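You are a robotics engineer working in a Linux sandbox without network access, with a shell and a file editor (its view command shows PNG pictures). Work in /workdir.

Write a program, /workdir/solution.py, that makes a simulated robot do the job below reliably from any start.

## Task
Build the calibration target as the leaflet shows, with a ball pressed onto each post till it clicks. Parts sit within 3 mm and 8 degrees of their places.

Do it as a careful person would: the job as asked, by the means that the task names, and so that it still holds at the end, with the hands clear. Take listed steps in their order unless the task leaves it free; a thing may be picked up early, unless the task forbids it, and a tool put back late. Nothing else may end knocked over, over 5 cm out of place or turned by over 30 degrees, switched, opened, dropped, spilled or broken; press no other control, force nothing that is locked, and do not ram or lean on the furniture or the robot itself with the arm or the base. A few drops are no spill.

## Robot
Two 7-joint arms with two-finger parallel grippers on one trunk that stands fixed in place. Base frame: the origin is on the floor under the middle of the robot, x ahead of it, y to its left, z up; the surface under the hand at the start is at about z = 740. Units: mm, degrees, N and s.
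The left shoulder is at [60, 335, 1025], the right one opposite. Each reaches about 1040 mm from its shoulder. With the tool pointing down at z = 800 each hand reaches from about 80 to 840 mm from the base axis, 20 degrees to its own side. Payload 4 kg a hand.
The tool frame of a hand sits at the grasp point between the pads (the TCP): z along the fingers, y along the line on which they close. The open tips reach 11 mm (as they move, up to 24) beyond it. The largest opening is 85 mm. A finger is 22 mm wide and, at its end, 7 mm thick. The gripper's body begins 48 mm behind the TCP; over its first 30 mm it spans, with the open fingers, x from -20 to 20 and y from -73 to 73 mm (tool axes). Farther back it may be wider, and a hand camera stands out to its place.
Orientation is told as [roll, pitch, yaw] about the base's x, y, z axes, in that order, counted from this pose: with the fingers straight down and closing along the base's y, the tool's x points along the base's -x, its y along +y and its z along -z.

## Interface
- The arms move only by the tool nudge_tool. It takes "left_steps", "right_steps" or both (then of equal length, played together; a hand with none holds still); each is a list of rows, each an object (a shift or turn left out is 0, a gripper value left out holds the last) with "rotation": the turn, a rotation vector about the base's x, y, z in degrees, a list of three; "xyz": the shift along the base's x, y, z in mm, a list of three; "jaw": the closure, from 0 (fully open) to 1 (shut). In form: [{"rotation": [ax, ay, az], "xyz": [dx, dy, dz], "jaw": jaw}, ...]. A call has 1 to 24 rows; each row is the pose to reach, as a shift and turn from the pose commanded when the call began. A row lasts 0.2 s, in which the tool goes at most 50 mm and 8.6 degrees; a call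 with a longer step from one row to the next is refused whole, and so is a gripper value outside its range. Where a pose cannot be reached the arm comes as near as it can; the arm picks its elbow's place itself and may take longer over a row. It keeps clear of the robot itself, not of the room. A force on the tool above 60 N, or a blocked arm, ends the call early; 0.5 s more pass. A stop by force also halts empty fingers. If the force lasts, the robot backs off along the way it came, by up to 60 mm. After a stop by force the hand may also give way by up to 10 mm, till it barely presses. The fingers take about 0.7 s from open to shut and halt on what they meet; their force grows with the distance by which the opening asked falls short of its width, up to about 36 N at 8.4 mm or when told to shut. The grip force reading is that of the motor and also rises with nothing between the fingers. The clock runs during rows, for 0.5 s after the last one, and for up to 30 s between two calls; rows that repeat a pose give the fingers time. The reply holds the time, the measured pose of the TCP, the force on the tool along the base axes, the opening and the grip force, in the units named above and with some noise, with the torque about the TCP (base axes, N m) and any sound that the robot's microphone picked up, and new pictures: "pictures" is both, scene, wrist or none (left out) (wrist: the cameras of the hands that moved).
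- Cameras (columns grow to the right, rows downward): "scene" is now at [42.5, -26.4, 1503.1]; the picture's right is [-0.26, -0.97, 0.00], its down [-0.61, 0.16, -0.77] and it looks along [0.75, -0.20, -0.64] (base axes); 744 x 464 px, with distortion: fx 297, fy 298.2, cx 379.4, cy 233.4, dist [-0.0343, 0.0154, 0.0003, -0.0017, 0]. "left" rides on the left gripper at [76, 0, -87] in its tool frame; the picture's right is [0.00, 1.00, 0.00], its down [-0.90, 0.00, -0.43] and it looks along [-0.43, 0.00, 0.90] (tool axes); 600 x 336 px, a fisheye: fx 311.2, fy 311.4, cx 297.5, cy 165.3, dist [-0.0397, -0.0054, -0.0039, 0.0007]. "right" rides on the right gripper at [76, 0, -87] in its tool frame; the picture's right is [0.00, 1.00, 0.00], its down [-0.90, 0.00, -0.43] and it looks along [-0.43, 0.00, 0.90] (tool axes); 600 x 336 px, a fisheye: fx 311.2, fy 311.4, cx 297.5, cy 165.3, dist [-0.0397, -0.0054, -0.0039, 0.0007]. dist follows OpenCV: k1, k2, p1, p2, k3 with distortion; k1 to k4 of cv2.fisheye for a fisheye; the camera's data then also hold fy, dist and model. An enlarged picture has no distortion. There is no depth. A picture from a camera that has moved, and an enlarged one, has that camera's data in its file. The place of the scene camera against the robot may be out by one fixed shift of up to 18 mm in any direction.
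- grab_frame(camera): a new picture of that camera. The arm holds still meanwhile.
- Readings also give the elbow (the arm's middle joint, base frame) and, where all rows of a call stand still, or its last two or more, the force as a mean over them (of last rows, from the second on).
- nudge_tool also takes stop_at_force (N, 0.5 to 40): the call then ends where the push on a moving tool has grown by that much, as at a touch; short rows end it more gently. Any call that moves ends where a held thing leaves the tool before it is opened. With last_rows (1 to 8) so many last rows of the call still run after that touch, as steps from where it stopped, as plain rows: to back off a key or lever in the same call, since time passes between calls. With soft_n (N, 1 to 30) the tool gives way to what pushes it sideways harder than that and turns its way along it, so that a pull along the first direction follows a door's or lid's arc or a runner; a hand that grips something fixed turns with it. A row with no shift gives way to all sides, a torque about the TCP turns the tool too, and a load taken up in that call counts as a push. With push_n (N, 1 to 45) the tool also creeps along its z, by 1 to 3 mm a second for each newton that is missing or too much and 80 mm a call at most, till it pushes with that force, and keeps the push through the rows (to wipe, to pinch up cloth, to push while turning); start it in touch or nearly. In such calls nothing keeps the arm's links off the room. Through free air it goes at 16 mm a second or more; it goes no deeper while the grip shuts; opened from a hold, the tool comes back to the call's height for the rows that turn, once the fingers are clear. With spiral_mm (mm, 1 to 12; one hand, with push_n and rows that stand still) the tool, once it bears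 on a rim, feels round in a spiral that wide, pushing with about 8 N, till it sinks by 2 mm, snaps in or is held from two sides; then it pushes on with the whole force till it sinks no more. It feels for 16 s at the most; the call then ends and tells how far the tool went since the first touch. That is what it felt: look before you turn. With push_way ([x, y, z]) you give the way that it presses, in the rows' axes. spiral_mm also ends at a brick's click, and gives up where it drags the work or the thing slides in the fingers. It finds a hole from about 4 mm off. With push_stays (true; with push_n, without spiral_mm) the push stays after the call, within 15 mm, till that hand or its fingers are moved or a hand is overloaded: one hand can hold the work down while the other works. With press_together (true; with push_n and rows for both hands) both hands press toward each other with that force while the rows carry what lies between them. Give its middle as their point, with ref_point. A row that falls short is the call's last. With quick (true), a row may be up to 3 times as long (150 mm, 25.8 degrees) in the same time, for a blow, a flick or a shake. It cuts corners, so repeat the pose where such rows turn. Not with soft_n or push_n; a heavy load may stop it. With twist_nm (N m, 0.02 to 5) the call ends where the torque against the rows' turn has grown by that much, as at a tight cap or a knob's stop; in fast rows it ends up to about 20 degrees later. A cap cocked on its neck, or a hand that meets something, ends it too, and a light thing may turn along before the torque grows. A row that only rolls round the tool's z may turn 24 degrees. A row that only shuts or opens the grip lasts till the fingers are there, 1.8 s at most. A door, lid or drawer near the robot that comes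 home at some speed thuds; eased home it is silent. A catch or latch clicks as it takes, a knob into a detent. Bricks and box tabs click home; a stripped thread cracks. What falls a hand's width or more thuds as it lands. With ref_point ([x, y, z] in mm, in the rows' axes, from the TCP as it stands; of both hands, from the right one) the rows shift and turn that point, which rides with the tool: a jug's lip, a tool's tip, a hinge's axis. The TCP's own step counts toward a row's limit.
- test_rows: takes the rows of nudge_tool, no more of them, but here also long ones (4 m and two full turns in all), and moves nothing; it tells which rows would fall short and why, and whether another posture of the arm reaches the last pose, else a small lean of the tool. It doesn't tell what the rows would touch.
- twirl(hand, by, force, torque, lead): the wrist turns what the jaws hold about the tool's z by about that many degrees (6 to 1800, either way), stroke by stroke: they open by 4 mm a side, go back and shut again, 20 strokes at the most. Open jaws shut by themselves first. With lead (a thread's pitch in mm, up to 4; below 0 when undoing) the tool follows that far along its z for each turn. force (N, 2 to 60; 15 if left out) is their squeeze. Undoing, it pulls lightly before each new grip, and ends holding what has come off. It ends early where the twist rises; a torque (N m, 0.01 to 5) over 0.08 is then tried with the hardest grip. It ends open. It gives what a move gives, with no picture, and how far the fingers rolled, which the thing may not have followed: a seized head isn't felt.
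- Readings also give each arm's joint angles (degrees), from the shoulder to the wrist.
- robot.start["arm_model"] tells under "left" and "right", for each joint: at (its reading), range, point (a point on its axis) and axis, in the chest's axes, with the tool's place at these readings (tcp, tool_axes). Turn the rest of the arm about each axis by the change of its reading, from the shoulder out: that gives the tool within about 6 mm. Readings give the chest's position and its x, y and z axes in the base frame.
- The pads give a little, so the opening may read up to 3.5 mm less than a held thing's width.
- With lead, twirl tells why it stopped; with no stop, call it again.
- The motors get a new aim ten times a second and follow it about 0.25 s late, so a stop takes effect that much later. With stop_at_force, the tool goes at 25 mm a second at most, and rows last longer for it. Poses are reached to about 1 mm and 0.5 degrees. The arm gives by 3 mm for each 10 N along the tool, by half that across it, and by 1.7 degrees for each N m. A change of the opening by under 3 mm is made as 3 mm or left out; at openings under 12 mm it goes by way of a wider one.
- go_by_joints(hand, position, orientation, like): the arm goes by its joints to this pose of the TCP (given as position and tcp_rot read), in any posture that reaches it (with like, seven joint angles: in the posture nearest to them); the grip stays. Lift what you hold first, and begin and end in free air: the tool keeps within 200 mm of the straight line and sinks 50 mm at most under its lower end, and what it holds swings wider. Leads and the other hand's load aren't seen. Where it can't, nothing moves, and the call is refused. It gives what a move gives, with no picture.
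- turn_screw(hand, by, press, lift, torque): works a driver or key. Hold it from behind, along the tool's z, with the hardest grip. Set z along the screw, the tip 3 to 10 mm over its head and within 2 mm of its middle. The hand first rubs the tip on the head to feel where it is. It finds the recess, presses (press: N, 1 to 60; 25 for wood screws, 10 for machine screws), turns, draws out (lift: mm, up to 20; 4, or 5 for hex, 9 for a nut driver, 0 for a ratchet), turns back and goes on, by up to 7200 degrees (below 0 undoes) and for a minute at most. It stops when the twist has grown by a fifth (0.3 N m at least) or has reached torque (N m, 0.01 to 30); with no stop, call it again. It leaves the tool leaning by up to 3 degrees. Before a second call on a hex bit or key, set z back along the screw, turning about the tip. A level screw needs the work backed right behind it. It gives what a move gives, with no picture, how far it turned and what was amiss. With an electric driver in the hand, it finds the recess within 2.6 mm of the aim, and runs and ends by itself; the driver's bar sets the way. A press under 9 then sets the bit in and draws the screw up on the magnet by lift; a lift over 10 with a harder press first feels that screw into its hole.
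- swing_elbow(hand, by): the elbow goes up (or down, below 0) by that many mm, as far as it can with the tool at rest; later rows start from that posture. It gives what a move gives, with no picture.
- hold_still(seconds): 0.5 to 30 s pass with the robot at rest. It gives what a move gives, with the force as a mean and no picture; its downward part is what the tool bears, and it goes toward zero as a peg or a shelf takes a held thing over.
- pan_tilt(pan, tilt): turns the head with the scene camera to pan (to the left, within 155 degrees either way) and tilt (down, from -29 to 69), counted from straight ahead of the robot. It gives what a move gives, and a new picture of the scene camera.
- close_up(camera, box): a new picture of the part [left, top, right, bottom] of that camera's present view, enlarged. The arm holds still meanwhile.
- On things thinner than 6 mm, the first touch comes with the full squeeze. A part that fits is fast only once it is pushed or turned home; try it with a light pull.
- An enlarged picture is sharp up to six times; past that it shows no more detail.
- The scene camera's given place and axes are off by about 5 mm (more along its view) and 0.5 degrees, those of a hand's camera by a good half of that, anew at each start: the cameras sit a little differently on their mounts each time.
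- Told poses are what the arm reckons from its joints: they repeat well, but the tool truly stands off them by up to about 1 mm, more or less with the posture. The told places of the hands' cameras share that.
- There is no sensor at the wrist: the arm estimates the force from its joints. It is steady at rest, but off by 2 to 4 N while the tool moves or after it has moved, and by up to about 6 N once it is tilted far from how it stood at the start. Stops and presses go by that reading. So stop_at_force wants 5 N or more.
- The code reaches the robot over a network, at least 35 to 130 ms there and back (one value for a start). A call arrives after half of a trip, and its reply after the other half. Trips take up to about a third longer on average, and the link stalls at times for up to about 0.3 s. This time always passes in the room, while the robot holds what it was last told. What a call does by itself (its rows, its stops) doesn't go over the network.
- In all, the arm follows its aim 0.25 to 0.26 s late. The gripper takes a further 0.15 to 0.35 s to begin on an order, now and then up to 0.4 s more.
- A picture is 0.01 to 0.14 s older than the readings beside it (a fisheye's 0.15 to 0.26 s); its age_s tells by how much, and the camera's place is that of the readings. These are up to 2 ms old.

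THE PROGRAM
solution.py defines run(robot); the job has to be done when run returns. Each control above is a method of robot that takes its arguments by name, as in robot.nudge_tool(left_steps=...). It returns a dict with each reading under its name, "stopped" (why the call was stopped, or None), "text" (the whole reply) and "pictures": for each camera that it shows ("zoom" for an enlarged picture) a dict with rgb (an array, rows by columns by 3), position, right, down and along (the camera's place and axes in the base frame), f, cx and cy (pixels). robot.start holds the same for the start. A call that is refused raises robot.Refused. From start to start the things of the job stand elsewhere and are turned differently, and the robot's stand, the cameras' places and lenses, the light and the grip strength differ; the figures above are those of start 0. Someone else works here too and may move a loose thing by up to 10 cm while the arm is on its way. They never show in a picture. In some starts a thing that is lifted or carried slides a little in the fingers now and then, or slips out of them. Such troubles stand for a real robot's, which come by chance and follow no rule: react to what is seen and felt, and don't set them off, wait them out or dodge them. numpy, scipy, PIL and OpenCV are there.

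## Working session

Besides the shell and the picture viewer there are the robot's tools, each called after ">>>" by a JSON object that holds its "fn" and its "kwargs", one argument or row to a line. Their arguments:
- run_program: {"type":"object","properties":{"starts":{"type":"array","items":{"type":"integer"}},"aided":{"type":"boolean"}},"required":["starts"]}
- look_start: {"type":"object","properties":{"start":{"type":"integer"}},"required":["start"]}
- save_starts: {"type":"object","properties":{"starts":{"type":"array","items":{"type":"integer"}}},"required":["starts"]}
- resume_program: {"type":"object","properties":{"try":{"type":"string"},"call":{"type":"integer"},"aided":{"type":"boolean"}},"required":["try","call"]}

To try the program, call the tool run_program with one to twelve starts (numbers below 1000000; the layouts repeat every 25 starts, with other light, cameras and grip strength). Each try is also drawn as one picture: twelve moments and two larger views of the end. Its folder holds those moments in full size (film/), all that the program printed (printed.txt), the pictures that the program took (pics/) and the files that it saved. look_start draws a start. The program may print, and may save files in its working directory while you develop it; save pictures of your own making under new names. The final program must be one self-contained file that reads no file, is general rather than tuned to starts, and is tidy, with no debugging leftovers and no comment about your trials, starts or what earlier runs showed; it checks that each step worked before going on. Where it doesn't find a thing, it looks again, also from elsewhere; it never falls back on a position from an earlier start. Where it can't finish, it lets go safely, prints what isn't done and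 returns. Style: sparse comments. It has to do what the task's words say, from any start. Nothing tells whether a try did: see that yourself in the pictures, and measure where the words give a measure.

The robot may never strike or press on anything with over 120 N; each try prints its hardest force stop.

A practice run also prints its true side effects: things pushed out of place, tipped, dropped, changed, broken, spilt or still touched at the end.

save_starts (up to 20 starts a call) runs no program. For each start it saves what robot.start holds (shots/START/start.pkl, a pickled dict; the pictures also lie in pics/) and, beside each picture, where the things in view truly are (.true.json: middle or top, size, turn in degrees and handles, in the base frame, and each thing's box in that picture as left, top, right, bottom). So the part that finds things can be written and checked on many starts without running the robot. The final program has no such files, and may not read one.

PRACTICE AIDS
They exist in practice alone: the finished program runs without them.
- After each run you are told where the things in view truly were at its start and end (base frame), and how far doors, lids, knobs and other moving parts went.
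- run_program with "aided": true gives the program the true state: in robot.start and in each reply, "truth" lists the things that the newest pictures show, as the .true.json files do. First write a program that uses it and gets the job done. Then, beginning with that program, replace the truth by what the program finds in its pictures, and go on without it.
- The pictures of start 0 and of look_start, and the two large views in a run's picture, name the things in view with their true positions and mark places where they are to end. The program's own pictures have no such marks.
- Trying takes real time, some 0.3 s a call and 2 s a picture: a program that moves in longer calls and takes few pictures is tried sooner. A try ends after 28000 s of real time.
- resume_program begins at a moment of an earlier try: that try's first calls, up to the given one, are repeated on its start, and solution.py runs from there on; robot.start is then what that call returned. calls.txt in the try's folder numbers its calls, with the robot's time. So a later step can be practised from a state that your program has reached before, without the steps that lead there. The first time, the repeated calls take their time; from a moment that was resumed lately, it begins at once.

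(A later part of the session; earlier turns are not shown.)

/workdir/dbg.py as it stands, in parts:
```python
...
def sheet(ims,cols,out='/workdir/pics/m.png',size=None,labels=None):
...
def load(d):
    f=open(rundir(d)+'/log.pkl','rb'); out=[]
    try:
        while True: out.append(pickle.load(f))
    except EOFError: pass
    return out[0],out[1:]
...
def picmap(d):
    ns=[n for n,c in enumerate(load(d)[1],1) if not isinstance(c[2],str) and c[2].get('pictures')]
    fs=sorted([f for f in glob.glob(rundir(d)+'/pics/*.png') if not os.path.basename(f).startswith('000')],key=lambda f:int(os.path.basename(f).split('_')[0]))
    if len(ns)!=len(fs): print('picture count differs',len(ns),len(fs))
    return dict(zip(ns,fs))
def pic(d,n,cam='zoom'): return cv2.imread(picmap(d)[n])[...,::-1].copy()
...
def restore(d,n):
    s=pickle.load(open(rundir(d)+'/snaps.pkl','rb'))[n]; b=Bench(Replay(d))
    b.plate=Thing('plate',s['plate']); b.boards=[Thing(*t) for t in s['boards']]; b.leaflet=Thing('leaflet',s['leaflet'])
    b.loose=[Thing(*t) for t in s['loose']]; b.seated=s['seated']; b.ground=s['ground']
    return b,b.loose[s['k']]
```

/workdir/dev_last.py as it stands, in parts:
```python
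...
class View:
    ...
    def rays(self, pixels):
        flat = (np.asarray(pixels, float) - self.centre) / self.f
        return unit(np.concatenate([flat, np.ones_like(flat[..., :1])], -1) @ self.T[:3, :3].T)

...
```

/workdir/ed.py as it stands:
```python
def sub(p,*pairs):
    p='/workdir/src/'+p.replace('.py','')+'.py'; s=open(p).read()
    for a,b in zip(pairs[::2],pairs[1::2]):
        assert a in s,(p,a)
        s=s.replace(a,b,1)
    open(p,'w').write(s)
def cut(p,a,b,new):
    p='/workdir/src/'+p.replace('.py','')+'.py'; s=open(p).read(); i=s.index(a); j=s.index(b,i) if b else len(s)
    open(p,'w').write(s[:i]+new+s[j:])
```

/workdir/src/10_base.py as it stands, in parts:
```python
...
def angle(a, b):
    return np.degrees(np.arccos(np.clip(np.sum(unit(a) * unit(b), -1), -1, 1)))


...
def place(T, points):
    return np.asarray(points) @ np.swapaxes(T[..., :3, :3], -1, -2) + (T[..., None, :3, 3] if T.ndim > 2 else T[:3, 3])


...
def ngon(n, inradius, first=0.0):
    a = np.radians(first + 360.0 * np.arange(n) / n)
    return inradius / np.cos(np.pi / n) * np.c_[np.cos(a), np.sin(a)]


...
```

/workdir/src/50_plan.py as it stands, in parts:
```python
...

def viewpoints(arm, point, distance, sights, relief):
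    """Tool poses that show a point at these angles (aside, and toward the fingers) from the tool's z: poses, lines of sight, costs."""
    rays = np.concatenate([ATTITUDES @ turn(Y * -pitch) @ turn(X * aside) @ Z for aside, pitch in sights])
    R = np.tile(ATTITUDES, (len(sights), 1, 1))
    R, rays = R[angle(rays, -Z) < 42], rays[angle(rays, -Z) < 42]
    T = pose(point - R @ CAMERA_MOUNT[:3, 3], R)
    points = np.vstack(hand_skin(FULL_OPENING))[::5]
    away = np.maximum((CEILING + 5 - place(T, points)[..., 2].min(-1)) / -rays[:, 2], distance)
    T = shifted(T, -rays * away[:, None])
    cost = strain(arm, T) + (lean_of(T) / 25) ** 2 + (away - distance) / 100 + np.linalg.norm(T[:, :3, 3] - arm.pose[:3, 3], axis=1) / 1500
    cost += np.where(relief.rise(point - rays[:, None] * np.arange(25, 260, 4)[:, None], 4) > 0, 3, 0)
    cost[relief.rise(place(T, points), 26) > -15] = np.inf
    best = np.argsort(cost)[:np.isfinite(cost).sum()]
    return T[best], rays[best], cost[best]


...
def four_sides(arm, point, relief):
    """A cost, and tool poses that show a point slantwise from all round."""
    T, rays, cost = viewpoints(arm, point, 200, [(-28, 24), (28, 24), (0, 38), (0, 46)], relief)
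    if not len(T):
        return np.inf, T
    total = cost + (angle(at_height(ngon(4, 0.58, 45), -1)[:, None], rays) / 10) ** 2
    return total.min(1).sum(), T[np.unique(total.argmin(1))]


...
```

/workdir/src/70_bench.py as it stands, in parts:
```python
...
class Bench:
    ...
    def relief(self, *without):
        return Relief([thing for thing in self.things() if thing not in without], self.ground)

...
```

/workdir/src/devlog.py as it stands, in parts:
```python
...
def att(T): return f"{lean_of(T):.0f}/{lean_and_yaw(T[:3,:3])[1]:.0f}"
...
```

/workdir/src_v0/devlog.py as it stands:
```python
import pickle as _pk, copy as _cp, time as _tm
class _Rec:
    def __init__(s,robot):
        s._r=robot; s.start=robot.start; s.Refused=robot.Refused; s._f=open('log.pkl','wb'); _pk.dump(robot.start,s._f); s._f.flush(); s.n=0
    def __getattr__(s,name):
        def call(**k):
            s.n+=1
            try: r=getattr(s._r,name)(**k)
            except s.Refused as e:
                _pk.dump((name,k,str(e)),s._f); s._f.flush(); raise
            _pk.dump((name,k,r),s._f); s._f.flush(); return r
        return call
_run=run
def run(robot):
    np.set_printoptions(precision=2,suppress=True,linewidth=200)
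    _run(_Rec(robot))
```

>>> {"fn": "run_program", "kwargs": {
  "starts": [5,11,14,16,20,24]
}}

```text
start 5: the program ran to its end; ended at 2445 s after 1388 calls; force stops 0; side effects: none; picture: runs/022_start5/film.png
truly, at the start (base frame, mm): socket plate middle [625.0, 132.0, 751.0], turned -100.0 degrees; red post middle [623.0, 415.0, 770.0], turned -90.0 degrees; yellow post middle [764.0, 316.0, 778.0], turned -42.0 degrees; green post middle [496.0, 397.0, 777.0], turned 95.0 degrees; blue post middle [718.0, 315.0, 794.0], turned -90.0 degrees; chequered tile middle [758.0, -262.0, 758.0], turned -112.0 degrees; white gauge ball middle [691.0, -275.0, 762.0], turned 81.0 degrees; white gauge ball middle [719.0, -101.0, 762.0], turned -27.0 degrees; white gauge ball middle [538.0, -199.0, 753.0], turned 128.0 degrees; white gauge ball middle [724.0, 3.0, 753.0], turned 10.0 degrees; ball board middle [673.0, -181.0, 747.0], turned -92.0 degrees; post board middle [668.0, 365.0, 748.0], turned -90.0 degrees; calibration leaflet middle [917.0, 68.0, 873.0], turned -94.0 degrees
truly, at the end (base frame, mm): socket plate middle [625.0, 132.0, 751.0], turned -100.0 degrees; red post middle [601.0, 199.0, 771.0], turned -100.0 degrees; yellow post middle [579.0, 77.0, 779.0], turned -100.0 degrees; green post middle [669.0, 189.0, 787.0], turned 140.0 degrees; blue post middle [649.0, 64.0, 795.0], turned -115.0 degrees; chequered tile middle [625.0, 132.0, 765.0], turned -100.0 degrees; white gauge ball middle [672.0, 187.0, 829.0], turned 37.0 degrees; white gauge ball middle [579.0, 77.0, 813.0], turned -9.0 degrees; white gauge ball middle [601.0, 199.0, 797.0], turned 146.0 degrees; white gauge ball middle [649.0, 64.0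, 845.0], turned -33.0 degrees; green hose plug middle [406.0, 792.0, 756.0], turned 0.0 degrees; red hose plug middle [447.0, 792.0, 756.0], turned 0.0 degrees
Trying again: the ball part was dropped on purpose.
Trying again: the ball part was dropped on purpose.
Trying again: the ball part was dropped on purpose.
Trying again: the ball part does not go in.
Trying again: the ball part was dropped on purpose.
Trying again: the ball part does not go in.
Trying again: the ball part does not go in.
Trying again: the ball part does not go in.
Trying again: the ball part does not go in.
Trying again: the ball part does not go in.
The calibration target is built.

start 11: the program ran to its end; ended at 1903 s after 1165 calls; force stops 0; side effects: none; picture: runs/022_start11/film.png
truly, at the start (base frame, mm): socket plate middle [675.0, 68.0, 751.0], turned -84.0 degrees; red post middle [606.0, 369.0, 770.0], turned -90.0 degrees; yellow post middle [517.0, 50.0, 769.0], turned 29.0 degrees; green post middle [775.0, 169.0, 777.0], turned 65.0 degrees; blue post middle [701.0, 269.0, 794.0], turned -90.0 degrees; chequered tile middle [627.0, -335.0, 756.0], turned 162.0 degrees; white gauge ball middle [763.0, -242.0, 762.0], turned -112.0 degrees; white gauge ball middle [719.0, -309.0, 762.0], turned -95.0 degrees; white gauge ball middle [622.0, -154.0, 762.0], turned -104.0 degrees; white gauge ball middle [785.0, -157.0, 762.0], turned 171.0 degrees; post board middle [651.0, 319.0, 748.0], turned -90.0 degrees
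truly, at the end (base frame, mm): socket plate middle [675.0, 68.0, 751.0], turned -84.0 degrees; red post middle [633.0, 126.0, 771.0], turned -84.0 degrees; yellow post middle [646.0, 2.0, 779.0], turned 36.0 degrees; green post middle [707.0, 136.0, 787.0], turned 36.0 degrees; blue post middle [718.0, 10.0, 795.0], turned -101.0 degrees; chequered tile middle [675.0, 68.0, 765.0], turned -84.0 degrees; white gauge ball middle [646.0, 2.0, 813.0], turned -91.0 degrees; white gauge ball middle [704.0, 134.0, 829.0], turned -61.0 degrees; white gauge ball middle [633.0, 126.0, 797.0], turned -132.0 degrees; white gauge ball middle [718.0, 10.0, 845.0], turned 91.0 degrees; green hose plug middle [406.0, 742.0, 756.0], turned 0.0 degrees; red hose plug middle [447.0, 742.0, 756.0], turned 0.0 degrees
Trying again: the tile part has been moved.
Trying again: the blue part was dropped on purpose.
Trying again: the yellow part was dropped on purpose.
Trying again: the ball part was dropped on purpose.
Trying again: the ball part was dropped on purpose.
Trying again: the ball part was dropped on purpose.
Trying again: the ball part does not go in.
Trying again: the ball part was dropped on purpose.
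The calibration target is built.

start 14: the program ran to its end; ended at 2486 s after 1598 calls; force stops 0; side effects: bp ball3 on the floor; picture: runs/022_start14/film.png
truly, at the start (base frame, mm): socket plate middle [611.0, -13.0, 751.0], turned -99.0 degrees; red post middle [592.0, 277.0, 770.0], turned -90.0 degrees; yellow post middle [709.0, 142.0, 778.0], turned 172.0 degrees; green post middle [792.0, 161.0, 777.0], turned -22.0 degrees; blue post middle [687.0, 177.0, 794.0], turned -90.0 degrees; chequered tile middle [697.0, -375.0, 758.0], turned -97.0 degrees; white gauge ball middle [645.0, -189.0, 762.0], turned -87.0 degrees; white gauge ball middle [460.0, -94.0, 753.0], turned -9.0 degrees; white gauge ball middle [769.0, 67.0, 753.0], turned -153.0 degrees; white gauge ball middle [767.0, -248.0, 762.0], turned 143.0 degrees; post board middle [637.0, 227.0, 748.0], turned -90.0 degrees; ball board middle [675.0, -287.0, 747.0], turned -93.0 degrees
truly, at the end (base frame, mm): socket plate middle [611.0, -13.0, 751.0], turned -99.0 degrees; red post middle [585.0, 54.0, 771.0], turned -9.0 degrees; yellow post middle [439.0, -148.0, 769.0], turned -153.0 degrees; green post middle [659.0, 44.0, 787.0], turned 22.0 degrees; blue post middle [637.0, -80.0, 795.0], turned -106.0 degrees; chequered tile middle [611.0, -13.0, 765.0], turned -99.0 degrees; white gauge ball middle [439.0, -148.0, 803.0], turned 12.0 degrees; white gauge ball middle [585.0, 54.0, 797.0], turned -4.0 degrees; white gauge ball middle [483.0, 198.0, 753.0], turned 153.0 degrees; white gauge ball middle [811.0, -936.0, 13.0], turned 88.0 degrees; green hose plug middle [406.0, 692.0, 756.0], turned 0.0 degrees; red hose plug middle [447.0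, 692.0, 756.0], turned 0.0 degrees
Trying again: the red part was dropped on purpose.
Trying again: the red part was dropped on purpose.
Trying again: the ball part has been moved.
Trying again: the ball part was dropped on purpose.
Trying again: the ball part is not where it seemed.
Trying again: the ball part is not where it seemed.
Trying again: the ball part was dropped on purpose.
Trying again: the ball part was dropped on purpose.
Trying again: the ball part is not where it seemed.
Trying again: the ball part is not where it seemed.
Trying again: the ball part is not where it seemed.
Trying again: the ball part was dropped on purpose.
Trying again: the right hand met something on its way down.
Trying again: the ball part does not go in.
Trying again: the ball part does not go in.
Trying again: the yellow part has been moved.
Trying again: the fingers did not close well on the yellow part.
Trying again: the fingers did not close well on the yellow part.
Trying again: the fingers did not close well on the yellow part.
Trying again: the fingers did not close well on the yellow part.
Trying again: the fingers did not close well on the yellow part.
Trying again: the fingers did not close well on the yellow part.
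Trying again: the fingers did not close well on the yellow part.
Trying again: the fingers did not close well on the yellow part.
Trying again: the fingers did not close well on the yellow part.
Trying again: the fingers did not close well on the yellow part.
Trying again: the fingers did not close well on the yellow part.
Trying again: the fingers did not close well on the yellow part.
Trying again: the yellow part is not where it seemed.
Trying again: the fingers did not close well on the yellow part.
Trying again: the fingers did not close well on the yellow part.
Trying again: the fingers did not close well on the yellow part.
Trying again: the fingers did not close well on the yellow part.
Not done: yellow, yellow ball, green ball, blue ball.

start 16: the program ran to its end; ended at 835 s after 592 calls; force stops 0; side effects: none; picture: runs/022_start16/film.png
truly, at the start (base frame, mm): socket plate middle [561.0, 37.0, 751.0], turned -94.0 degrees; red post middle [577.0, 369.0, 770.0], turned -88.0 degrees; yellow post middle [545.0, 210.0, 778.0], turned -165.0 degrees; green post middle [722.0, 180.0, 777.0], turned -44.0 degrees; blue post middle [675.0, 272.0, 794.0], turned -88.0 degrees; chequered tile middle [710.0, -301.0, 755.0], turned -161.0 degrees; white gauge ball middle [506.0, -337.0, 762.0], turned -150.0 degrees; white gauge ball middle [628.0, -90.0, 753.0], turned 171.0 degrees; white gauge ball middle [609.0, -320.0, 762.0], turned 120.0 degrees; white gauge ball middle [738.0, -27.0, 753.0], turned 97.0 degrees; ball board middle [594.0, -244.0, 747.0], turned -97.0 degrees; post board middle [624.0, 321.0, 748.0], turned -88.0 degrees
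truly, at the end (base frame, mm): socket plate middle [562.0, 37.0, 751.0], turned -94.0 degrees; red post middle [529.0, 101.0, 771.0], turned -94.0 degrees; yellow post middle [522.0, -23.0, 779.0], turned -153.0 degrees; green post middle [601.0, 93.0, 787.0], turned -94.0 degrees; blue post middle [594.0, -28.0, 795.0], turned -98.0 degrees; chequered tile middle [562.0, 37.0, 765.0], turned -94.0 degrees; white gauge ball middle [529.0, 101.0, 797.0], turned -138.0 degrees; white gauge ball middle [522.0, -23.0, 813.0], turned -178.0 degrees; white gauge ball middle [602.0, 96.0, 829.0], turned 146.0 degrees; white gauge ball middle [594.0, -28.0, 845.0], turned 108.0 degrees; green hose plug middle [356.0, 742.0, 756.0], turned 0.0 degrees; red hose plug middle [397.0, 742.0, 756.0], turned 0.0 degrees
Trying again: the blue part was dropped on purpose.
Trying again: the ball part was dropped on purpose.
The calibration target is built.

start 20: the program ran to its end; ended at 1183 s after 814 calls; force stops 0; side effects: none; picture: runs/022_start20/film.png
truly, at the start (base frame, mm): socket plate middle [588.0, -50.0, 751.0], turned -90.0 degrees; red post middle [582.0, 292.0, 770.0], turned -89.0 degrees; yellow post middle [678.0, 241.0, 778.0], turned 29.0 degrees; green post middle [479.0, 63.0, 777.0], turned -5.0 degrees; blue post middle [678.0, 192.0, 794.0], turned -89.0 degrees; chequered tile middle [539.0, -358.0, 758.0], turned -139.0 degrees; white gauge ball middle [699.0, 10.0, 753.0], turned 111.0 degrees; white gauge ball middle [462.0, 1.0, 753.0], turned 149.0 degrees; white gauge ball middle [725.0, -125.0, 753.0], turned 71.0 degrees; white gauge ball middle [583.0, -505.0, 753.0], turned 99.0 degrees; post board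 middle [627.0, 242.0, 748.0], turned -89.0 degrees; ball board middle [587.0, -291.0, 747.0], turned -86.0 degrees
truly, at the end (base frame, mm): socket plate middle [588.0, -50.0, 751.0], turned -90.0 degrees; red post middle [552.0, 12.0, 771.0], turned 0.0 degrees; yellow post middle [552.0, -112.0, 779.0], turned 90.0 degrees; green post middle [627.0, 14.0, 787.0], turned 30.0 degrees; blue post middle [624.0, -112.0, 795.0], turned -115.0 degrees; chequered tile middle [588.0, -50.0, 765.0], turned -90.0 degrees; white gauge ball middle [624.0, -112.0, 845.0], turned 96.0 degrees; white gauge ball middle [552.0, 12.0, 797.0], turned 164.0 degrees; white gauge ball middle [624.0, 12.0, 829.0], turned 87.0 degrees; white gauge ball middle [552.0, -112.0, 813.0], turned 144.0 degrees; green hose plug middle [356.0, 642.0, 756.0], turned 0.0 degrees; red hose plug middle [397.0, 642.0, 756.0], turned 0.0 degrees; hose board middle [330.0, 870.0, 744.0], turned -90.0 degrees
Trying again: the yellow part was dropped on purpose.
Trying again: the red part was dropped on purpose.
Trying again: the red part was dropped on purpose.
Trying again: the red part was dropped on purpose.
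The calibration target is built.

start 24: the program ran to its end; ended at 1448 s after 974 calls; force stops 0; side effects: none; picture: runs/022_start24/film.png
truly, at the start (base frame, mm): socket plate middle [630.0, 22.0, 751.0], turned -93.0 degrees; red post middle [623.0, 365.0, 770.0], turned -90.0 degrees; yellow post middle [679.0, 452.0, 769.0], turned -176.0 degrees; green post middle [640.0, 184.0, 777.0], turned -63.0 degrees; blue post middle [718.0, 265.0, 794.0], turned -90.0 degrees; chequered tile middle [555.0, -193.0, 754.0], turned -15.0 degrees; white gauge ball middle [756.0, -12.0, 753.0], turned 122.0 degrees; white gauge ball middle [553.0, -405.0, 753.0], turned 58.0 degrees; white gauge ball middle [715.0, -109.0, 762.0], turned -25.0 degrees; white gauge ball middle [501.0, -50.0, 753.0], turned 75.0 degrees; ball board middle [680.0, -219.0, 747.0], turned -90.0 degrees; post board middle [668.0, 315.0, 748.0], turned -90.0 degrees
truly, at the end (base frame, mm): socket plate middle [630.0, 22.0, 751.0], turned -93.0 degrees; red post middle [597.0, 86.0, 771.0], turned -3.0 degrees; yellow post middle [590.0, -38.0, 779.0], turned 147.0 degrees; green post middle [669.0, 79.0, 787.0], turned -93.0 degrees; blue post middle [662.0, -42.0, 795.0], turned -108.0 degrees; chequered tile middle [630.0, 23.0, 765.0], turned -93.0 degrees; white gauge ball middle [662.0, -42.0, 845.0], turned -168.0 degrees; white gauge ball middle [597.0, 86.0, 797.0], turned 82.0 degrees; white gauge ball middle [669.0, 82.0, 829.0], turned -13.0 degrees; white gauge ball middle [590.0, -38.0, 813.0], turned 85.0 degrees; green hose plug middle [406.0, 742.0, 756.0], turned 0.0 degrees; red hose plug middle [447.0, 742.0, 756.0], turned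 0.0 degrees
Trying again: the blue part was dropped on purpose.
Trying again: the yellow part slipped out of the left hand.
Trying again: the red part was dropped on purpose.
Trying again: the red part was dropped on purpose.
Trying again: the red part slipped out of the left hand.
Trying again: the red part was dropped on purpose.
Trying again: the red part was dropped on purpose.
Trying again: the ball part slipped out of the right hand.
Trying again: the ball part slipped out of the right hand.
The calibration target is built.
```

```bash
cd /workdir; awk '$1>400' runs/022_start5/notes.txt | grep "====\|flat\|pick\|INJECT\|TROUBLE\|set down\|left \[\|room\|drag" | cut -c1-150 | head -120
```

```text
401 set down [ 0.4  0.2 -1.6] [ 0.5  1.6 -0.1]
410 ==== red ball 4
422 flat [0.87, 0.95, 0.8, 0.94] apart [1.3 0.8 1.  1. ] 0.9 104.0 [438.38 -89.17 754.16]
422 pick ball right 9.9 60/-44 34/-44 open 43.0 hold 6.1 goal [440.  -90.  753.1] yaw -44.0 tilt 10.0
445 set down [-0.4  0.5  0.4] [ 0.8 -1.4  1.4]
458 ==== red ball 5
470 flat [0.98, 0.98, 0.9, 0.94] apart [1.2 0.5 0.8 1.1] 0.0 0.0 [ 537.07 -199.32  753.48]
470 pick ball left 1.3 8/166 7/-175 open 43.0 hold 9.3 goal [600.3 200.1 795.5] yaw 19.5 tilt 0.0
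496 room -21.6
500    left [ 1.2 -1.   0.9] [-0.2  1.  10. ] []
500    left [ 1.2 -1.   0.9] [-0.2  1.  10. ] []
502    left [ 1.2 -1.   0.9] [-0.2  0.9 10.1] []
520 ==== yellow ball 1
532 flat [0.99, 0.99, 0.98, 0.98] apart [1.3 0.2 0.6 1. ] 0.0 0.0 [ 718.21 -101.39  762.53]
532 pick ball right 1.1 8/-142 8/-122 open 43.0 hold 9.3 goal [577.3  77.9 811.7] yaw 19.5 tilt 0.0
556 room -40.2
560    left [ 1.7  0.4 -0.5] [ 0.5 -4.6 10.7] []
560    left [ 1.7  0.4 -0.5] [ 0.5 -4.6 10.7] []
562    left [ 1.6  0.4 -0.4] [ 0.6 -4.5 10.7] []
580 ==== green ball 1
592 flat [0.98, 0.96, 0.95, 0.91] apart [1.2 0.9 0.6 0.8] 0.0 0.0 [722.34   2.38 753.  ]
592 pick ball left 1.5 15/173 15/178 open 43.0 hold 8.2 goal [670.4 185.1 827.4] yaw 4.5 tilt 0.0
608 INJECT drop ball [707.  58. 826.]
611 TROUBLE the ball part was dropped on purpose
619 ==== green ball 2
631 flat [0.9, 0.96, 0.92, 0.87] apart [0.1 0.7 0.5 0.8] 0.29 52.0 [805.45  47.11 754.23]
631 pick ball left 15.5 23/176 55/56 open 43.0 hold 4.5 goal [440.   60.  753.9] yaw -124.0 tilt 20.0
656 set down [ 0.3  0.2 -1.2] [ 0.3 -1.6 -0.1]
665 ==== green ball 3
677 flat [0.93, 0.97, 0.93, 0.86] apart [0.3 0.3 0.  0.3] 0.0 0.0 [439.63  59.2  754.4 ]
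677 pick ball left 1.0 0/-22 0/13 open 43.0 hold 10.0 goal [670.4 185.1 827.4] yaw 34.5 tilt 0.0
701 room -53.8
705    left [ 1.5 -0.6  7.9] [-0.9 -1.  10.9] []
706    left [ 3.7 -0.3  8.2] [-0.6 -0.2  7.2] []
714 room -53.8
718    left [ 1.7 -1.1  7.5] [ 0.7  0.3 11.7] []
719    left [ 4.5 -1.2  7.9] [-1.2 -0.8  7.1] []
727 room -53.8
731    left [ 2.1 -0.8  7.7] [-0.3 -0.7 10.6] []
732    left [ 4.6 -0.9  8. ] [ 0.5 -0.7  7.8] []
734 TROUBLE the ball part does not go in
744 set down [ 0.4 -0.2 -0.3] [ 1.1 -0.5  0.3]
753 ==== green ball 4
765 flat [0.93, 0.98, 0.92, 0.89] apart [0.4 0.5 0.  0.4] 0.0 0.0 [468.79 180.64 754.53]
765 pick ball left 1.0 0/53 0/73 open 43.0 hold 10.0 goal [672.6 186.5 827.9] yaw 19.5 tilt 0.0
785 INJECT drop ball [672. 187. 856.]
788 TROUBLE the ball part was dropped on purpose
796 ==== green ball 5
808 flat [0.98, 0.94, 0.89, 0.97] apart [0.3 0.5 0.1 0.8] 0.0 0.0 [782.83  88.42 754.25]
808 pick ball left 1.7 15/158 15/163 open 43.0 hold 8.2 goal [672.5 187.2 827.9] yaw 4.5 tilt 0.0
831 room -53.4
835    left [ 2.3 -1.3  8.7] [ 0.   0.7 10.1] []
836    left [ 4.6 -1.5  8.8] [ 0.7 -0.2  6.8] []
844 room -53.4
848    left [ 2.8 -1.2  8.5] [ 0.  -0.7 11.3] []
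849    left [ 4.6 -1.6  8.6] [0.3 0.1 6.7] []
857 room -53.2
861    left [ 1.6 -0.8  8.5] [ 0.4 -0.4 10.4] []
862    left [ 4.5 -1.3  8.9] [ 0.3 -0.2  8.3] []
864 TROUBLE the ball part does not go in
874 set down [-0.2 -0.2  0.1] [ 0.5 -0.1  0.8]
883 ==== green ball 6
895 flat [0.92, 0.98, 0.93, 0.87] apart [0.5 0.5 0.2 0.5] 0.0 0.0 [441.25  59.33 754.42]
895 pick ball left 1.0 0/-22 0/13 open 43.0 hold 10.0 goal [671.4 186.9 827.5] yaw 34.6 tilt 0.0
919 room -53.6
923    left [ 1.5 -1.1  8. ] [ 1.  -1.1 11.8] []
924    left [ 4.1 -1.3  8.1] [ 0.3 -0.6  7.3] []
932 room -53.6
936    left [ 1.  -0.2  7.8] [-0.5 -1.4 11. ] []
937    left [ 4.2 -0.8  8.4] [ 0.5 -1.   9.9] []
945 room -53.6
949    left [ 1.4 -0.   8. ] [ 0.8 -0.7  9.5] []
950    left [ 3.8 -0.6  8.1] [ 0.3 -0.9  7.3] []
952 TROUBLE the ball part does not go in
962 set down [0.3 1.  0.1] [ 1.9 -0.5  0.9]
971 ==== green ball 7
983 flat [0.93, 0.98, 0.93, 0.9] apart [0.4 0.4 0.3 0.2] 0.0 0.0 [469.44 180.62 754.54]
983 pick ball left 1.0 0/83 0/103 open 43.0 hold 10.0 goal [672.7 186.7 827.8] yaw 19.4 tilt 0.0
1006 room -54.7
1010    left [ 1.5 -0.9  9.2] [ 0.3 -0.8 11. ] []
1011    left [ 1.9 -2.9  9.4] [ 1.6 -1.3  7.9] []
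1019 room -54.7
1023    left [ 2.9 -0.8  9.1] [ 1.  -0.5 12.2] []
1024    left [ 3.1 -2.2  9.5] [2.3 0.3 8.4] []
1032 room -51.4
1036    left [2.  0.1 9.2] [ 0.2 -1.6 10.4] []
1037    left [ 2.1 -1.8  9.3] [0.8 0.  7.9] []
1039 TROUBLE the ball part does not go in
1049 set down [-0.1  0.2  0.9] [ 1.4 -2.3  1.8]
1058 ==== green ball 8
1070 flat [0.98, 0.95, 0.87, 0.95] apart [1.4 0.7 1.  1. ] 0.0 0.0 [438.04 -88.07 753.74]
1070 pick ball left 1.0 0/-97 0/-62 open 43.0 hold 10.0 goal [671.8 187.2 827.4] yaw 34.5 tilt 0.0
1097 room -54.5
1101    left [ 1.4 -0.4  0.8] [ 1.1 -1.7 10.9] []
1101    left [ 1.4 -0.4  0.8] [ 1.1 -1.7 10.9] []
1103    left [ 1.5 -0.5  0.8] [ 1.3 -1.6 10.9] []
1122 ==== blue ball 1
1134 flat [0.93, 0.98, 0.92, 0.9] apart [0.3 0.5 0.1 0.5] 0.0 0.0 [469.57 179.85 754.55]
1134 pick ball left 1.0 0/16 0/35 open 43.0 hold 10.0 goal [649.3  63.6 844.1] yaw 19.4 tilt 0.0
1158 room -59.7
1162    left [ 0.9 -0.   9.7] [ 2.5 -1.8 10.2] []
1163    left [3.8 0.1 9.8] [ 0.9 -1.7  8.6] []
1171 room -59.7
1175    left [ 1.9 -1.1  9.9] [ 1.2 -1.5 12. ] []
1176    left [ 4.  -1.5 10.1] [ 0.8 -0.9  6.8] []
1184 room -59.8
1188    left [ 2.6 -1.6  9.6] [ 0.5 -2.2 10.7] []
1189    left [ 5.  -1.3  9.8] [ 1.4 -2.1  8.4] []
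1191 TROUBLE the ball part does not go in
1201 set down [-0.2  0.4  1.8] [ 2.  -1.8  0.8]
1210 ==== blue ball 2
1222 flat [0.91, 0.98, 0.93, 0.87] apart [0.3 0.5 0.2 0.5] 0.0 0.0 [439.5   61.5  754.32]
1222 pick ball left 1.0 0/-22 0/13 open 43.0 hold 10.0 goal [650.2  64.7 843.9] yaw 34.5 tilt 0.0
1246 room -60.0
1250    left [ 1.7 -0.4  8. ] [ 1.5 -0.7 10.8] []
1251    left [ 4.2 -0.7  8.1] [ 0.5 -0.6  7.8] []
1259 room -60.0
1263    left [ 2.  -1.1  7.9] [ 1.5 -2.4 10.1] []
1264    left [ 3.9 -1.7  7.9] [ 1.3 -1.4  7. ] []
1272 room -60.0
```

```bash
cd /workdir && cat > t15.py <<'E'
exec(open('dbg.py').read())
d=sys.argv[1]; pm=sorted(picmap(d)); ns=[]
for n in map(int,sys.argv[2:]): ns+=[k for k in pm if k<=n][-4:]
ims=[pic(d,n)[130:470,130:470].astype(float)*1.2 for n in ns]
sheet(ims,4,size=300,labels=ns)
E
python3 t15.py 022_start5 631 677 808 1070
```

```text
(no output)
```

View /workdir/pics/m.png

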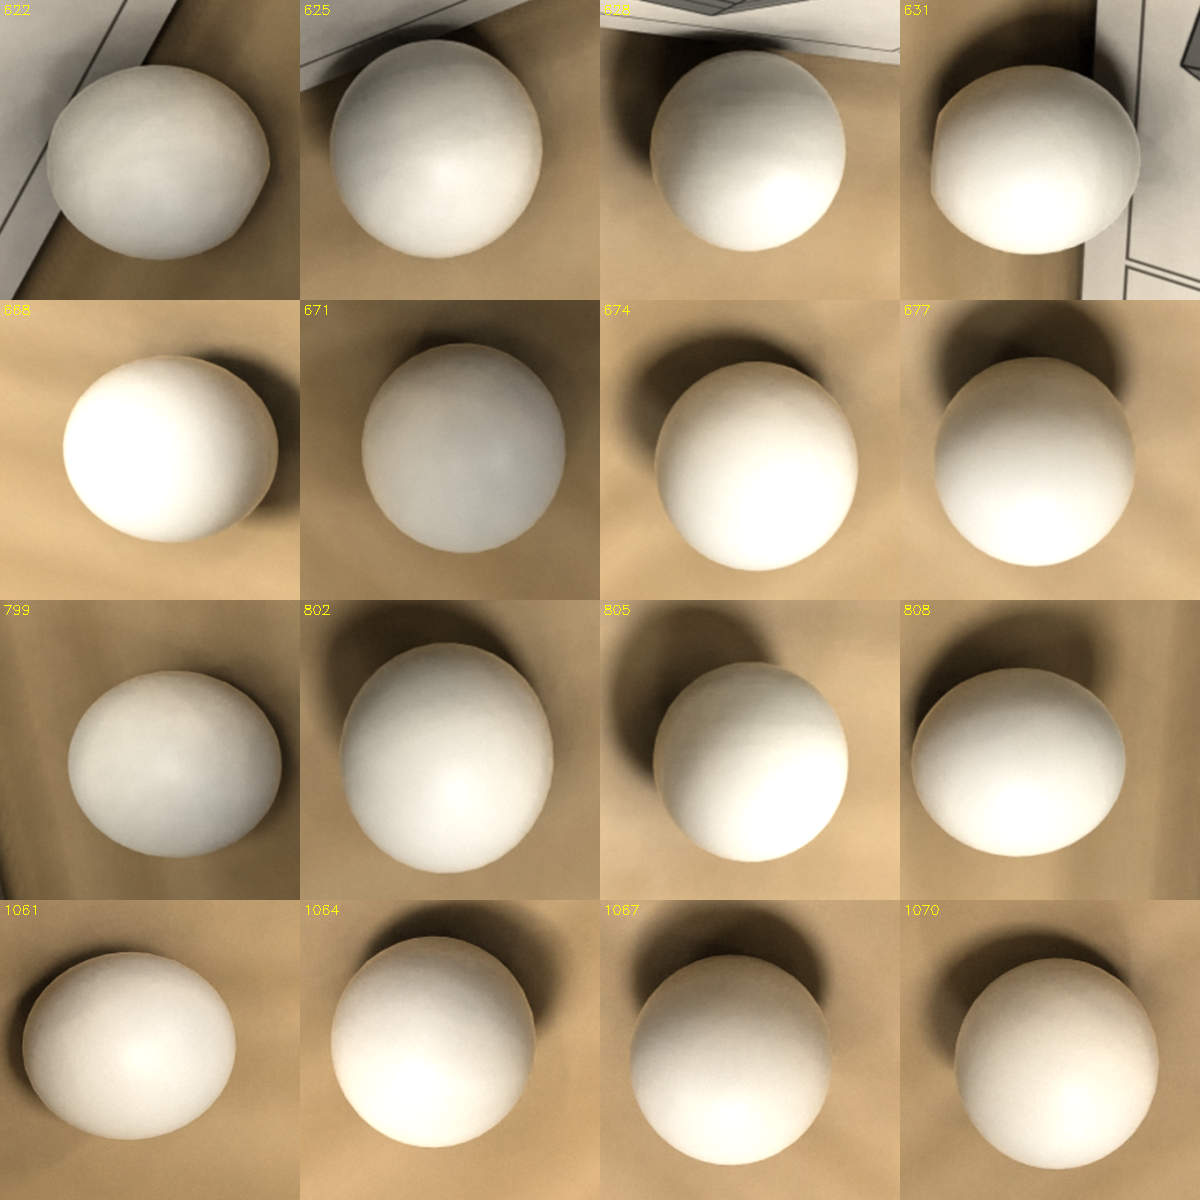

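```bash
cd /workdir && python3 - <<'E'
import json
t=json.load(open('shots/6/pics/000_scene.true.json'))
for x in t['things']:
    if 'ball' in x['name']: print(x)
E
cat > /tmp/e.py <<'E'
exec(open('ed.py').read())
sub('50_plan','def viewpoints(arm, point, distance, sights, relief):','def viewpoints(arm, point, distance, sights, relief, most_slant=42):',
'R, rays = R[angle(rays, -Z) < 42], rays[angle(rays, -Z) < 42]','R, rays = R[angle(rays, -Z) < most_slant], rays[angle(rays, -Z) < most_slant]',
'''    T, rays, cost = viewpoints(arm, point, 200, [(-28, 24), (28, 24), (0, 38), (0, 46)], relief)
''','''    T, rays, cost = viewpoints(arm, point, 200, [(-43, 26), (43, 26), (-28, 24), (28, 24), (0, 38), (0, 46)], relief, 62)
''','ngon(4, 0.58, 45), -1','ngon(4, 1.1, 45), -1')
E
python3 /tmp/e.py; cat > t16.py <<'E'
exec(open('dbg.py').read())
b,part=restore('020_start6',619); R=b.relief()
for p in [(440,-300),(440,60),(440,180),(540,-200),(720,-100),(780,-20),(690,-330),(500,400)]:
    p=np.array([*p,753.]); t=time.time()
    for arm in b.arms:
        c,S=four_sides(arm,p,R)
        e=place(S,arm.mount[:3,3][None])[:,0]-p
        print(p,arm.name,round(c,1),[(round(angle(v,Z)),round(np.degrees(np.arctan2(v[1],v[0]))),round(np.linalg.norm(v)),att(T)) for v,T in zip(e,S)],round(time.time()-t,1))
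E
python3 t16.py
```

```text
{'name': 'white gauge ball', 'centre': [583.0, -198.0, 762.0], 'size': [28.0, 28.0, 26.0], 'yaw': 105.0, 'tilt': 0, 'foot_top_z': [749.0, 775.0], 'box': [434, 238, 445, 248]}
{'name': 'white gauge ball', 'centre': [479.0, -297.0, 753.0], 'size': [28.0, 28.0, 26.0], 'yaw': 81.0, 'tilt': 106, 'foot_top_z': [731.0, 776.0], 'box': [478, 273, 489, 284]}
{'name': 'white gauge ball', 'centre': [622.0, -138.0, 762.0], 'size': [28.0, 28.0, 26.0], 'yaw': -100.0, 'tilt': 0, 'foot_top_z': [749.0, 775.0], 'box': [411, 228, 421, 238]}
{'name': 'white gauge ball', 'centre': [775.0, -46.0, 753.0], 'size': [28.0, 28.0, 26.0], 'yaw': -103.0, 'tilt': 0, 'foot_top_z': [740.0, 766.0], 'box': [376, 191, 385, 201]}
{'name': 'ball board', 'centre': [635.0, -221.0, 747.0], 'size': [220.0, 220.0, 15.0], 'yaw': -82.0, 'tilt': 0, 'foot_top_z': [740.0, 755.0], 'box': [399, 200, 496, 271]}
[ 440. -300.  753.] left 27.6 [(49, 50, 342, '0/165'), (49, 130, 342, '0/15'), (37, -149, 306, '15/45'), (24, -28, 281, '30/120')] 0.1
[ 440. -300.  753.] right 10.1 [(49, 130, 342, '0/15'), (53, 45, 339, '15/-135'), (53, -45, 339, '15/135'), (50, -125, 337, '15/45')] 0.2
[440.  60. 753.] left 10.6 [(46, -45, 323, '0/135'), (53, 45, 339, '15/-135'), (53, -135, 339, '15/45'), (49, 130, 342, '0/15')] 0.1
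[440.  60. 753.] right 12.2 [(38, 45, 285, '0/-135'), (46, 135, 323, '0/-45'), (49, -130, 342, '0/-15'), (53, -45, 339, '15/135')] 0.2
[440. 180. 753.] left 10.2 [(49, -130, 342, '0/-15'), (53, 45, 339, '15/-135'), (53, -45, 339, '15/135'), (49, 130, 342, '0/15')] 0.1
[440. 180. 753.] right 16.1 [(49, -130, 342, '0/-15'), (53, -45, 339, '15/135'), (46, 135, 323, '0/-45'), (34, 50, 296, '15/-120')] 0.1
[ 540. -200.  753.] left 22.6 [(49, 50, 342, '0/165'), (53, 135, 339, '15/-45'), (49, -140, 342, '0/105'), (23, -45, 265, '15/135')] 0.1
[ 540. -200.  753.] right 9.3 [(49, -130, 342, '0/-15'), (49, 50, 342, '0/165'), (53, 135, 339, '15/-45'), (53, -45, 339, '15/135')] 0.1
[ 720. -100.  753.] left 31.6 [(49, 130, 342, '0/15'), (48, -138, 367, '15/120'), (16, -45, 265, '30/135'), (46, 60, 350, '30/-150')] 0.1
[ 720. -100.  753.] right 21.2 [(37, -45, 305, '15/-150'), (29, 64, 277, '15/-135'), (53, -135, 339, '15/45'), (53, 135, 339, '15/-45')] 0.1
[780. -20. 753.] left 35.6 [(49, 140, 342, '0/-105'), (49, -140, 342, '0/105'), (40, 68, 319, '30/-150'), (23, -87, 275, '30/180')] 0.1
[780. -20. 753.] right 32.6 [(49, -140, 342, '0/105'), (49, 140, 342, '0/-105'), (40, -63, 317, '15/-165'), (18, 36, 268, '30/-165')] 0.1
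[ 690. -330.  753.] left 80.7 [(51, 129, 346, '15/0'), (43, -165, 353, '30/105'), (36, 66, 314, '30/150'), (51, 61, 401, '30/150')] 0.1
[ 690. -330.  753.] right 15.2 [(37, 45, 310, '15/150'), (53, 135, 339, '15/-45'), (53, -135, 339, '15/45'), (46, -54, 291, '30/90')] 0.1
[500. 400. 753.] left 11.6 [(38, 135, 285, '0/-45'), (49, -130, 342, '0/-15'), (53, -45, 339, '15/135'), (53, 45, 339, '15/-135')] 0.1
[500. 400. 753.] right 52.3 [(49, -130, 342, '0/-15'), (14, -28, 264, '30/-105'), (48, -48, 367, '15/-150'), (29, 154, 296, '30/-120')] 0.1
```

```bash
cd /workdir && cat mk.sh && wc -l src/* && ls runs | tail -20 && cat ed.py && cat dbg.py
```

```text
#!/bin/bash
cd /workdir
if [ "$1" = final ]; then cat src/[1-8]*.py > solution.py; else f=""; for a in "$@"; do f="$f src/$a.py"; done; cat src/[1-8]*.py $f src/devlog.py > solution.py; fi
python3 -c "import runpy;runpy.run_path('solution.py')" && date
   121 src/10_base.py
   178 src/20_shapes.py
   224 src/30_vision.py
   282 src/40_arm.py
   346 src/50_plan.py
   348 src/60_survey.py
   283 src/70_bench.py
   292 src/80_job.py
    32 src/devlog.py
    22 src/e1.py
    23 src/e2.py
    50 src/e3.py
    39 src/e4.py
    17 src/e5.py
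    28 src/e6.py
    44 src/x0.py
    25 src/xlib.py
  2354 total
019_start9
020_start11
020_start3
020_start5
020_start6
020_start8
020_start9
021_start12
021_start14
021_start16
021_start18
021_start20
021_start21
021_start24
022_start11
022_start14
022_start16
022_start20
022_start24
022_start5
def sub(p,*pairs):
    p='/workdir/src/'+p.replace('.py','')+'.py'; s=open(p).read()
    for a,b in zip(pairs[::2],pairs[1::2]):
        assert a in s,(p,a)
        s=s.replace(a,b,1)
    open(p,'w').write(s)
def cut(p,a,b,new):
    p='/workdir/src/'+p.replace('.py','')+'.py'; s=open(p).read(); i=s.index(a); j=s.index(b,i) if b else len(s)
    open(p,'w').write(s[:i]+new+s[j:])
import pickle,numpy as np,cv2,glob,sys,json,os,time
for f in sorted(glob.glob('/workdir/src/[1-8]*.py'))+['/workdir/src/devlog.py']: exec(compile(open(f).read(),f,'exec'))
np.set_printoptions(precision=2,suppress=True,linewidth=200,legacy='1.25')
told=told_pose
def overlay(view,shape,T,img=None,k=1):
    if img is None: img=cv2.resize(np.clip(view.rgb*1.1,0,255).astype(np.uint8),None,fx=k,fy=k,interpolation=cv2.INTER_CUBIC)
    m=Marks(view,shape,T,0.8)
    if m.count:
        miss,v=m.match(T,max(.45,1.3/m.scale))
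        for p,w in zip(m.pixels,v):
            cv2.circle(img,tuple(np.round(((p+.5)*k-.5)*8).astype(int)),10,(0,255,0) if w>.5 else (255,0,255),-1,cv2.LINE_AA,3)
    return img
def sheet(ims,cols,out='/workdir/pics/m.png',size=None,labels=None):
    ims=[np.clip(i,0,255).astype(np.uint8) for i in ims]
    if size: ims=[cv2.resize(i,(size,int(size*i.shape[0]/i.shape[1])),interpolation=cv2.INTER_AREA) for i in ims]
    h=max(i.shape[0] for i in ims); w=max(i.shape[1] for i in ims); rows=-(-len(ims)//cols)
    W=np.zeros((h*rows,w*cols,3),np.uint8)
    for k,i in enumerate(ims):
        i=np.ascontiguousarray(i)
        if labels: cv2.putText(i,str(labels[k]),(3,14),0,.45,(255,255,0),1)
        W[k//cols*h:k//cols*h+i.shape[0],k%cols*w:k%cols*w+i.shape[1]]=i
    cv2.imwrite(out,W[...,::-1])
def rundir(d): return sorted(glob.glob(f'/workdir/runs/{d}'))[-1]
def load(d):
    f=open(rundir(d)+'/log.pkl','rb'); out=[]
    try:
        while True: out.append(pickle.load(f))
    except EOFError: pass
    return out[0],out[1:]
@functools.cache
def picmap(d):
    ns=[n for n,c in enumerate(load(d)[1],1) if not isinstance(c[2],str) and c[2].get('pictures')]
    fs=sorted([f for f in glob.glob(rundir(d)+'/pics/*.png') if not os.path.basename(f).startswith('000')],key=lambda f:int(os.path.basename(f).split('_')[0]))
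    if len(ns)!=len(fs): print('picture count differs',len(ns),len(fs))
    return dict(zip(ns,fs))
def pic(d,n,cam='zoom'): return cv2.imread(picmap(d)[n])[...,::-1].copy()
def tcp(r,h): return pose(r[h+'_position'],Rotation.from_euler('xyz',r[h+'_tcp_rot'],degrees=True).as_matrix()@DOWN)
def true_things(s):
    th={}
    for c in ['scene','left','right']:
        for t in json.load(open(f'/workdir/shots/{s%25}/pics/000_{c}.true.json'))['things']: th[(t['name'],tuple(t['centre']))]=t
    return list(th.values())
class End(BaseException): pass
class Replay:
    """Serves a run's recorded replies in order."""
    class Refused(Exception): pass
    def __init__(s,d,upto=1e9): s.d=d; s.start,s.calls=load(d); s.upto=upto; _N[0]=0
    def __getattr__(s,name):
        def call(**k):
            if _N[0]>=min(s.upto,len(s.calls)): raise End()
            nm,kk,r=s.calls[_N[0]]; _N[0]+=1
            if nm!=name: print('DIVERGED at',_N[0],nm,name); raise End()
            if isinstance(r,str): raise s.Refused(r)
            for c,p in (r.get('pictures') or {}).items(): p['rgb']=pic(s.d,_N[0],c)
            return r
        return call
def replay(d,upto=1e9):
    b=Bench(Replay(d,upto))
    try: Builder(b).build()
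    except End: pass
    return b
def pics(d,ns,cols=4,size=450): sheet([pic(d,n) for n in ns],cols,size=size,labels=ns)
def snapshots(d,upto=1e9):
    """The bench after each inspection of a run (replayed with the code of that run)."""
    import io,contextlib
    g={}; exec(compile(open(rundir(d)+'/solution.py').read(),'s','exec'),g)
    out={}; old=g['Bench'].inspect
    def ins(self,part):
        old(self,part)
        out[_N[0]]=dict(plate=self.plate.T,boards=[(t.name,t.T) for t in self.boards],leaflet=self.leaflet.T,loose=[(t.name,t.T,t.doubt) for t in self.loose],k=self.loose.index(part),seated=dict(self.seated),ground=self.ground)
    g['Bench'].inspect=ins
    with contextlib.redirect_stdout(io.StringIO()):
        try: g['Builder'](g['Bench'](Replay(d,upto))).build()
        except End: pass
    pickle.dump(out,open(rundir(d)+'/snaps.pkl','wb')); return out
def restore(d,n):
    s=pickle.load(open(rundir(d)+'/snaps.pkl','rb'))[n]; b=Bench(Replay(d))
    b.plate=Thing('plate',s['plate']); b.boards=[Thing(*t) for t in s['boards']]; b.leaflet=Thing('leaflet',s['leaflet'])
    b.loose=[Thing(*t) for t in s['loose']]; b.seated=s['seated']; b.ground=s['ground']
    return b,b.loose[s['k']]
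```

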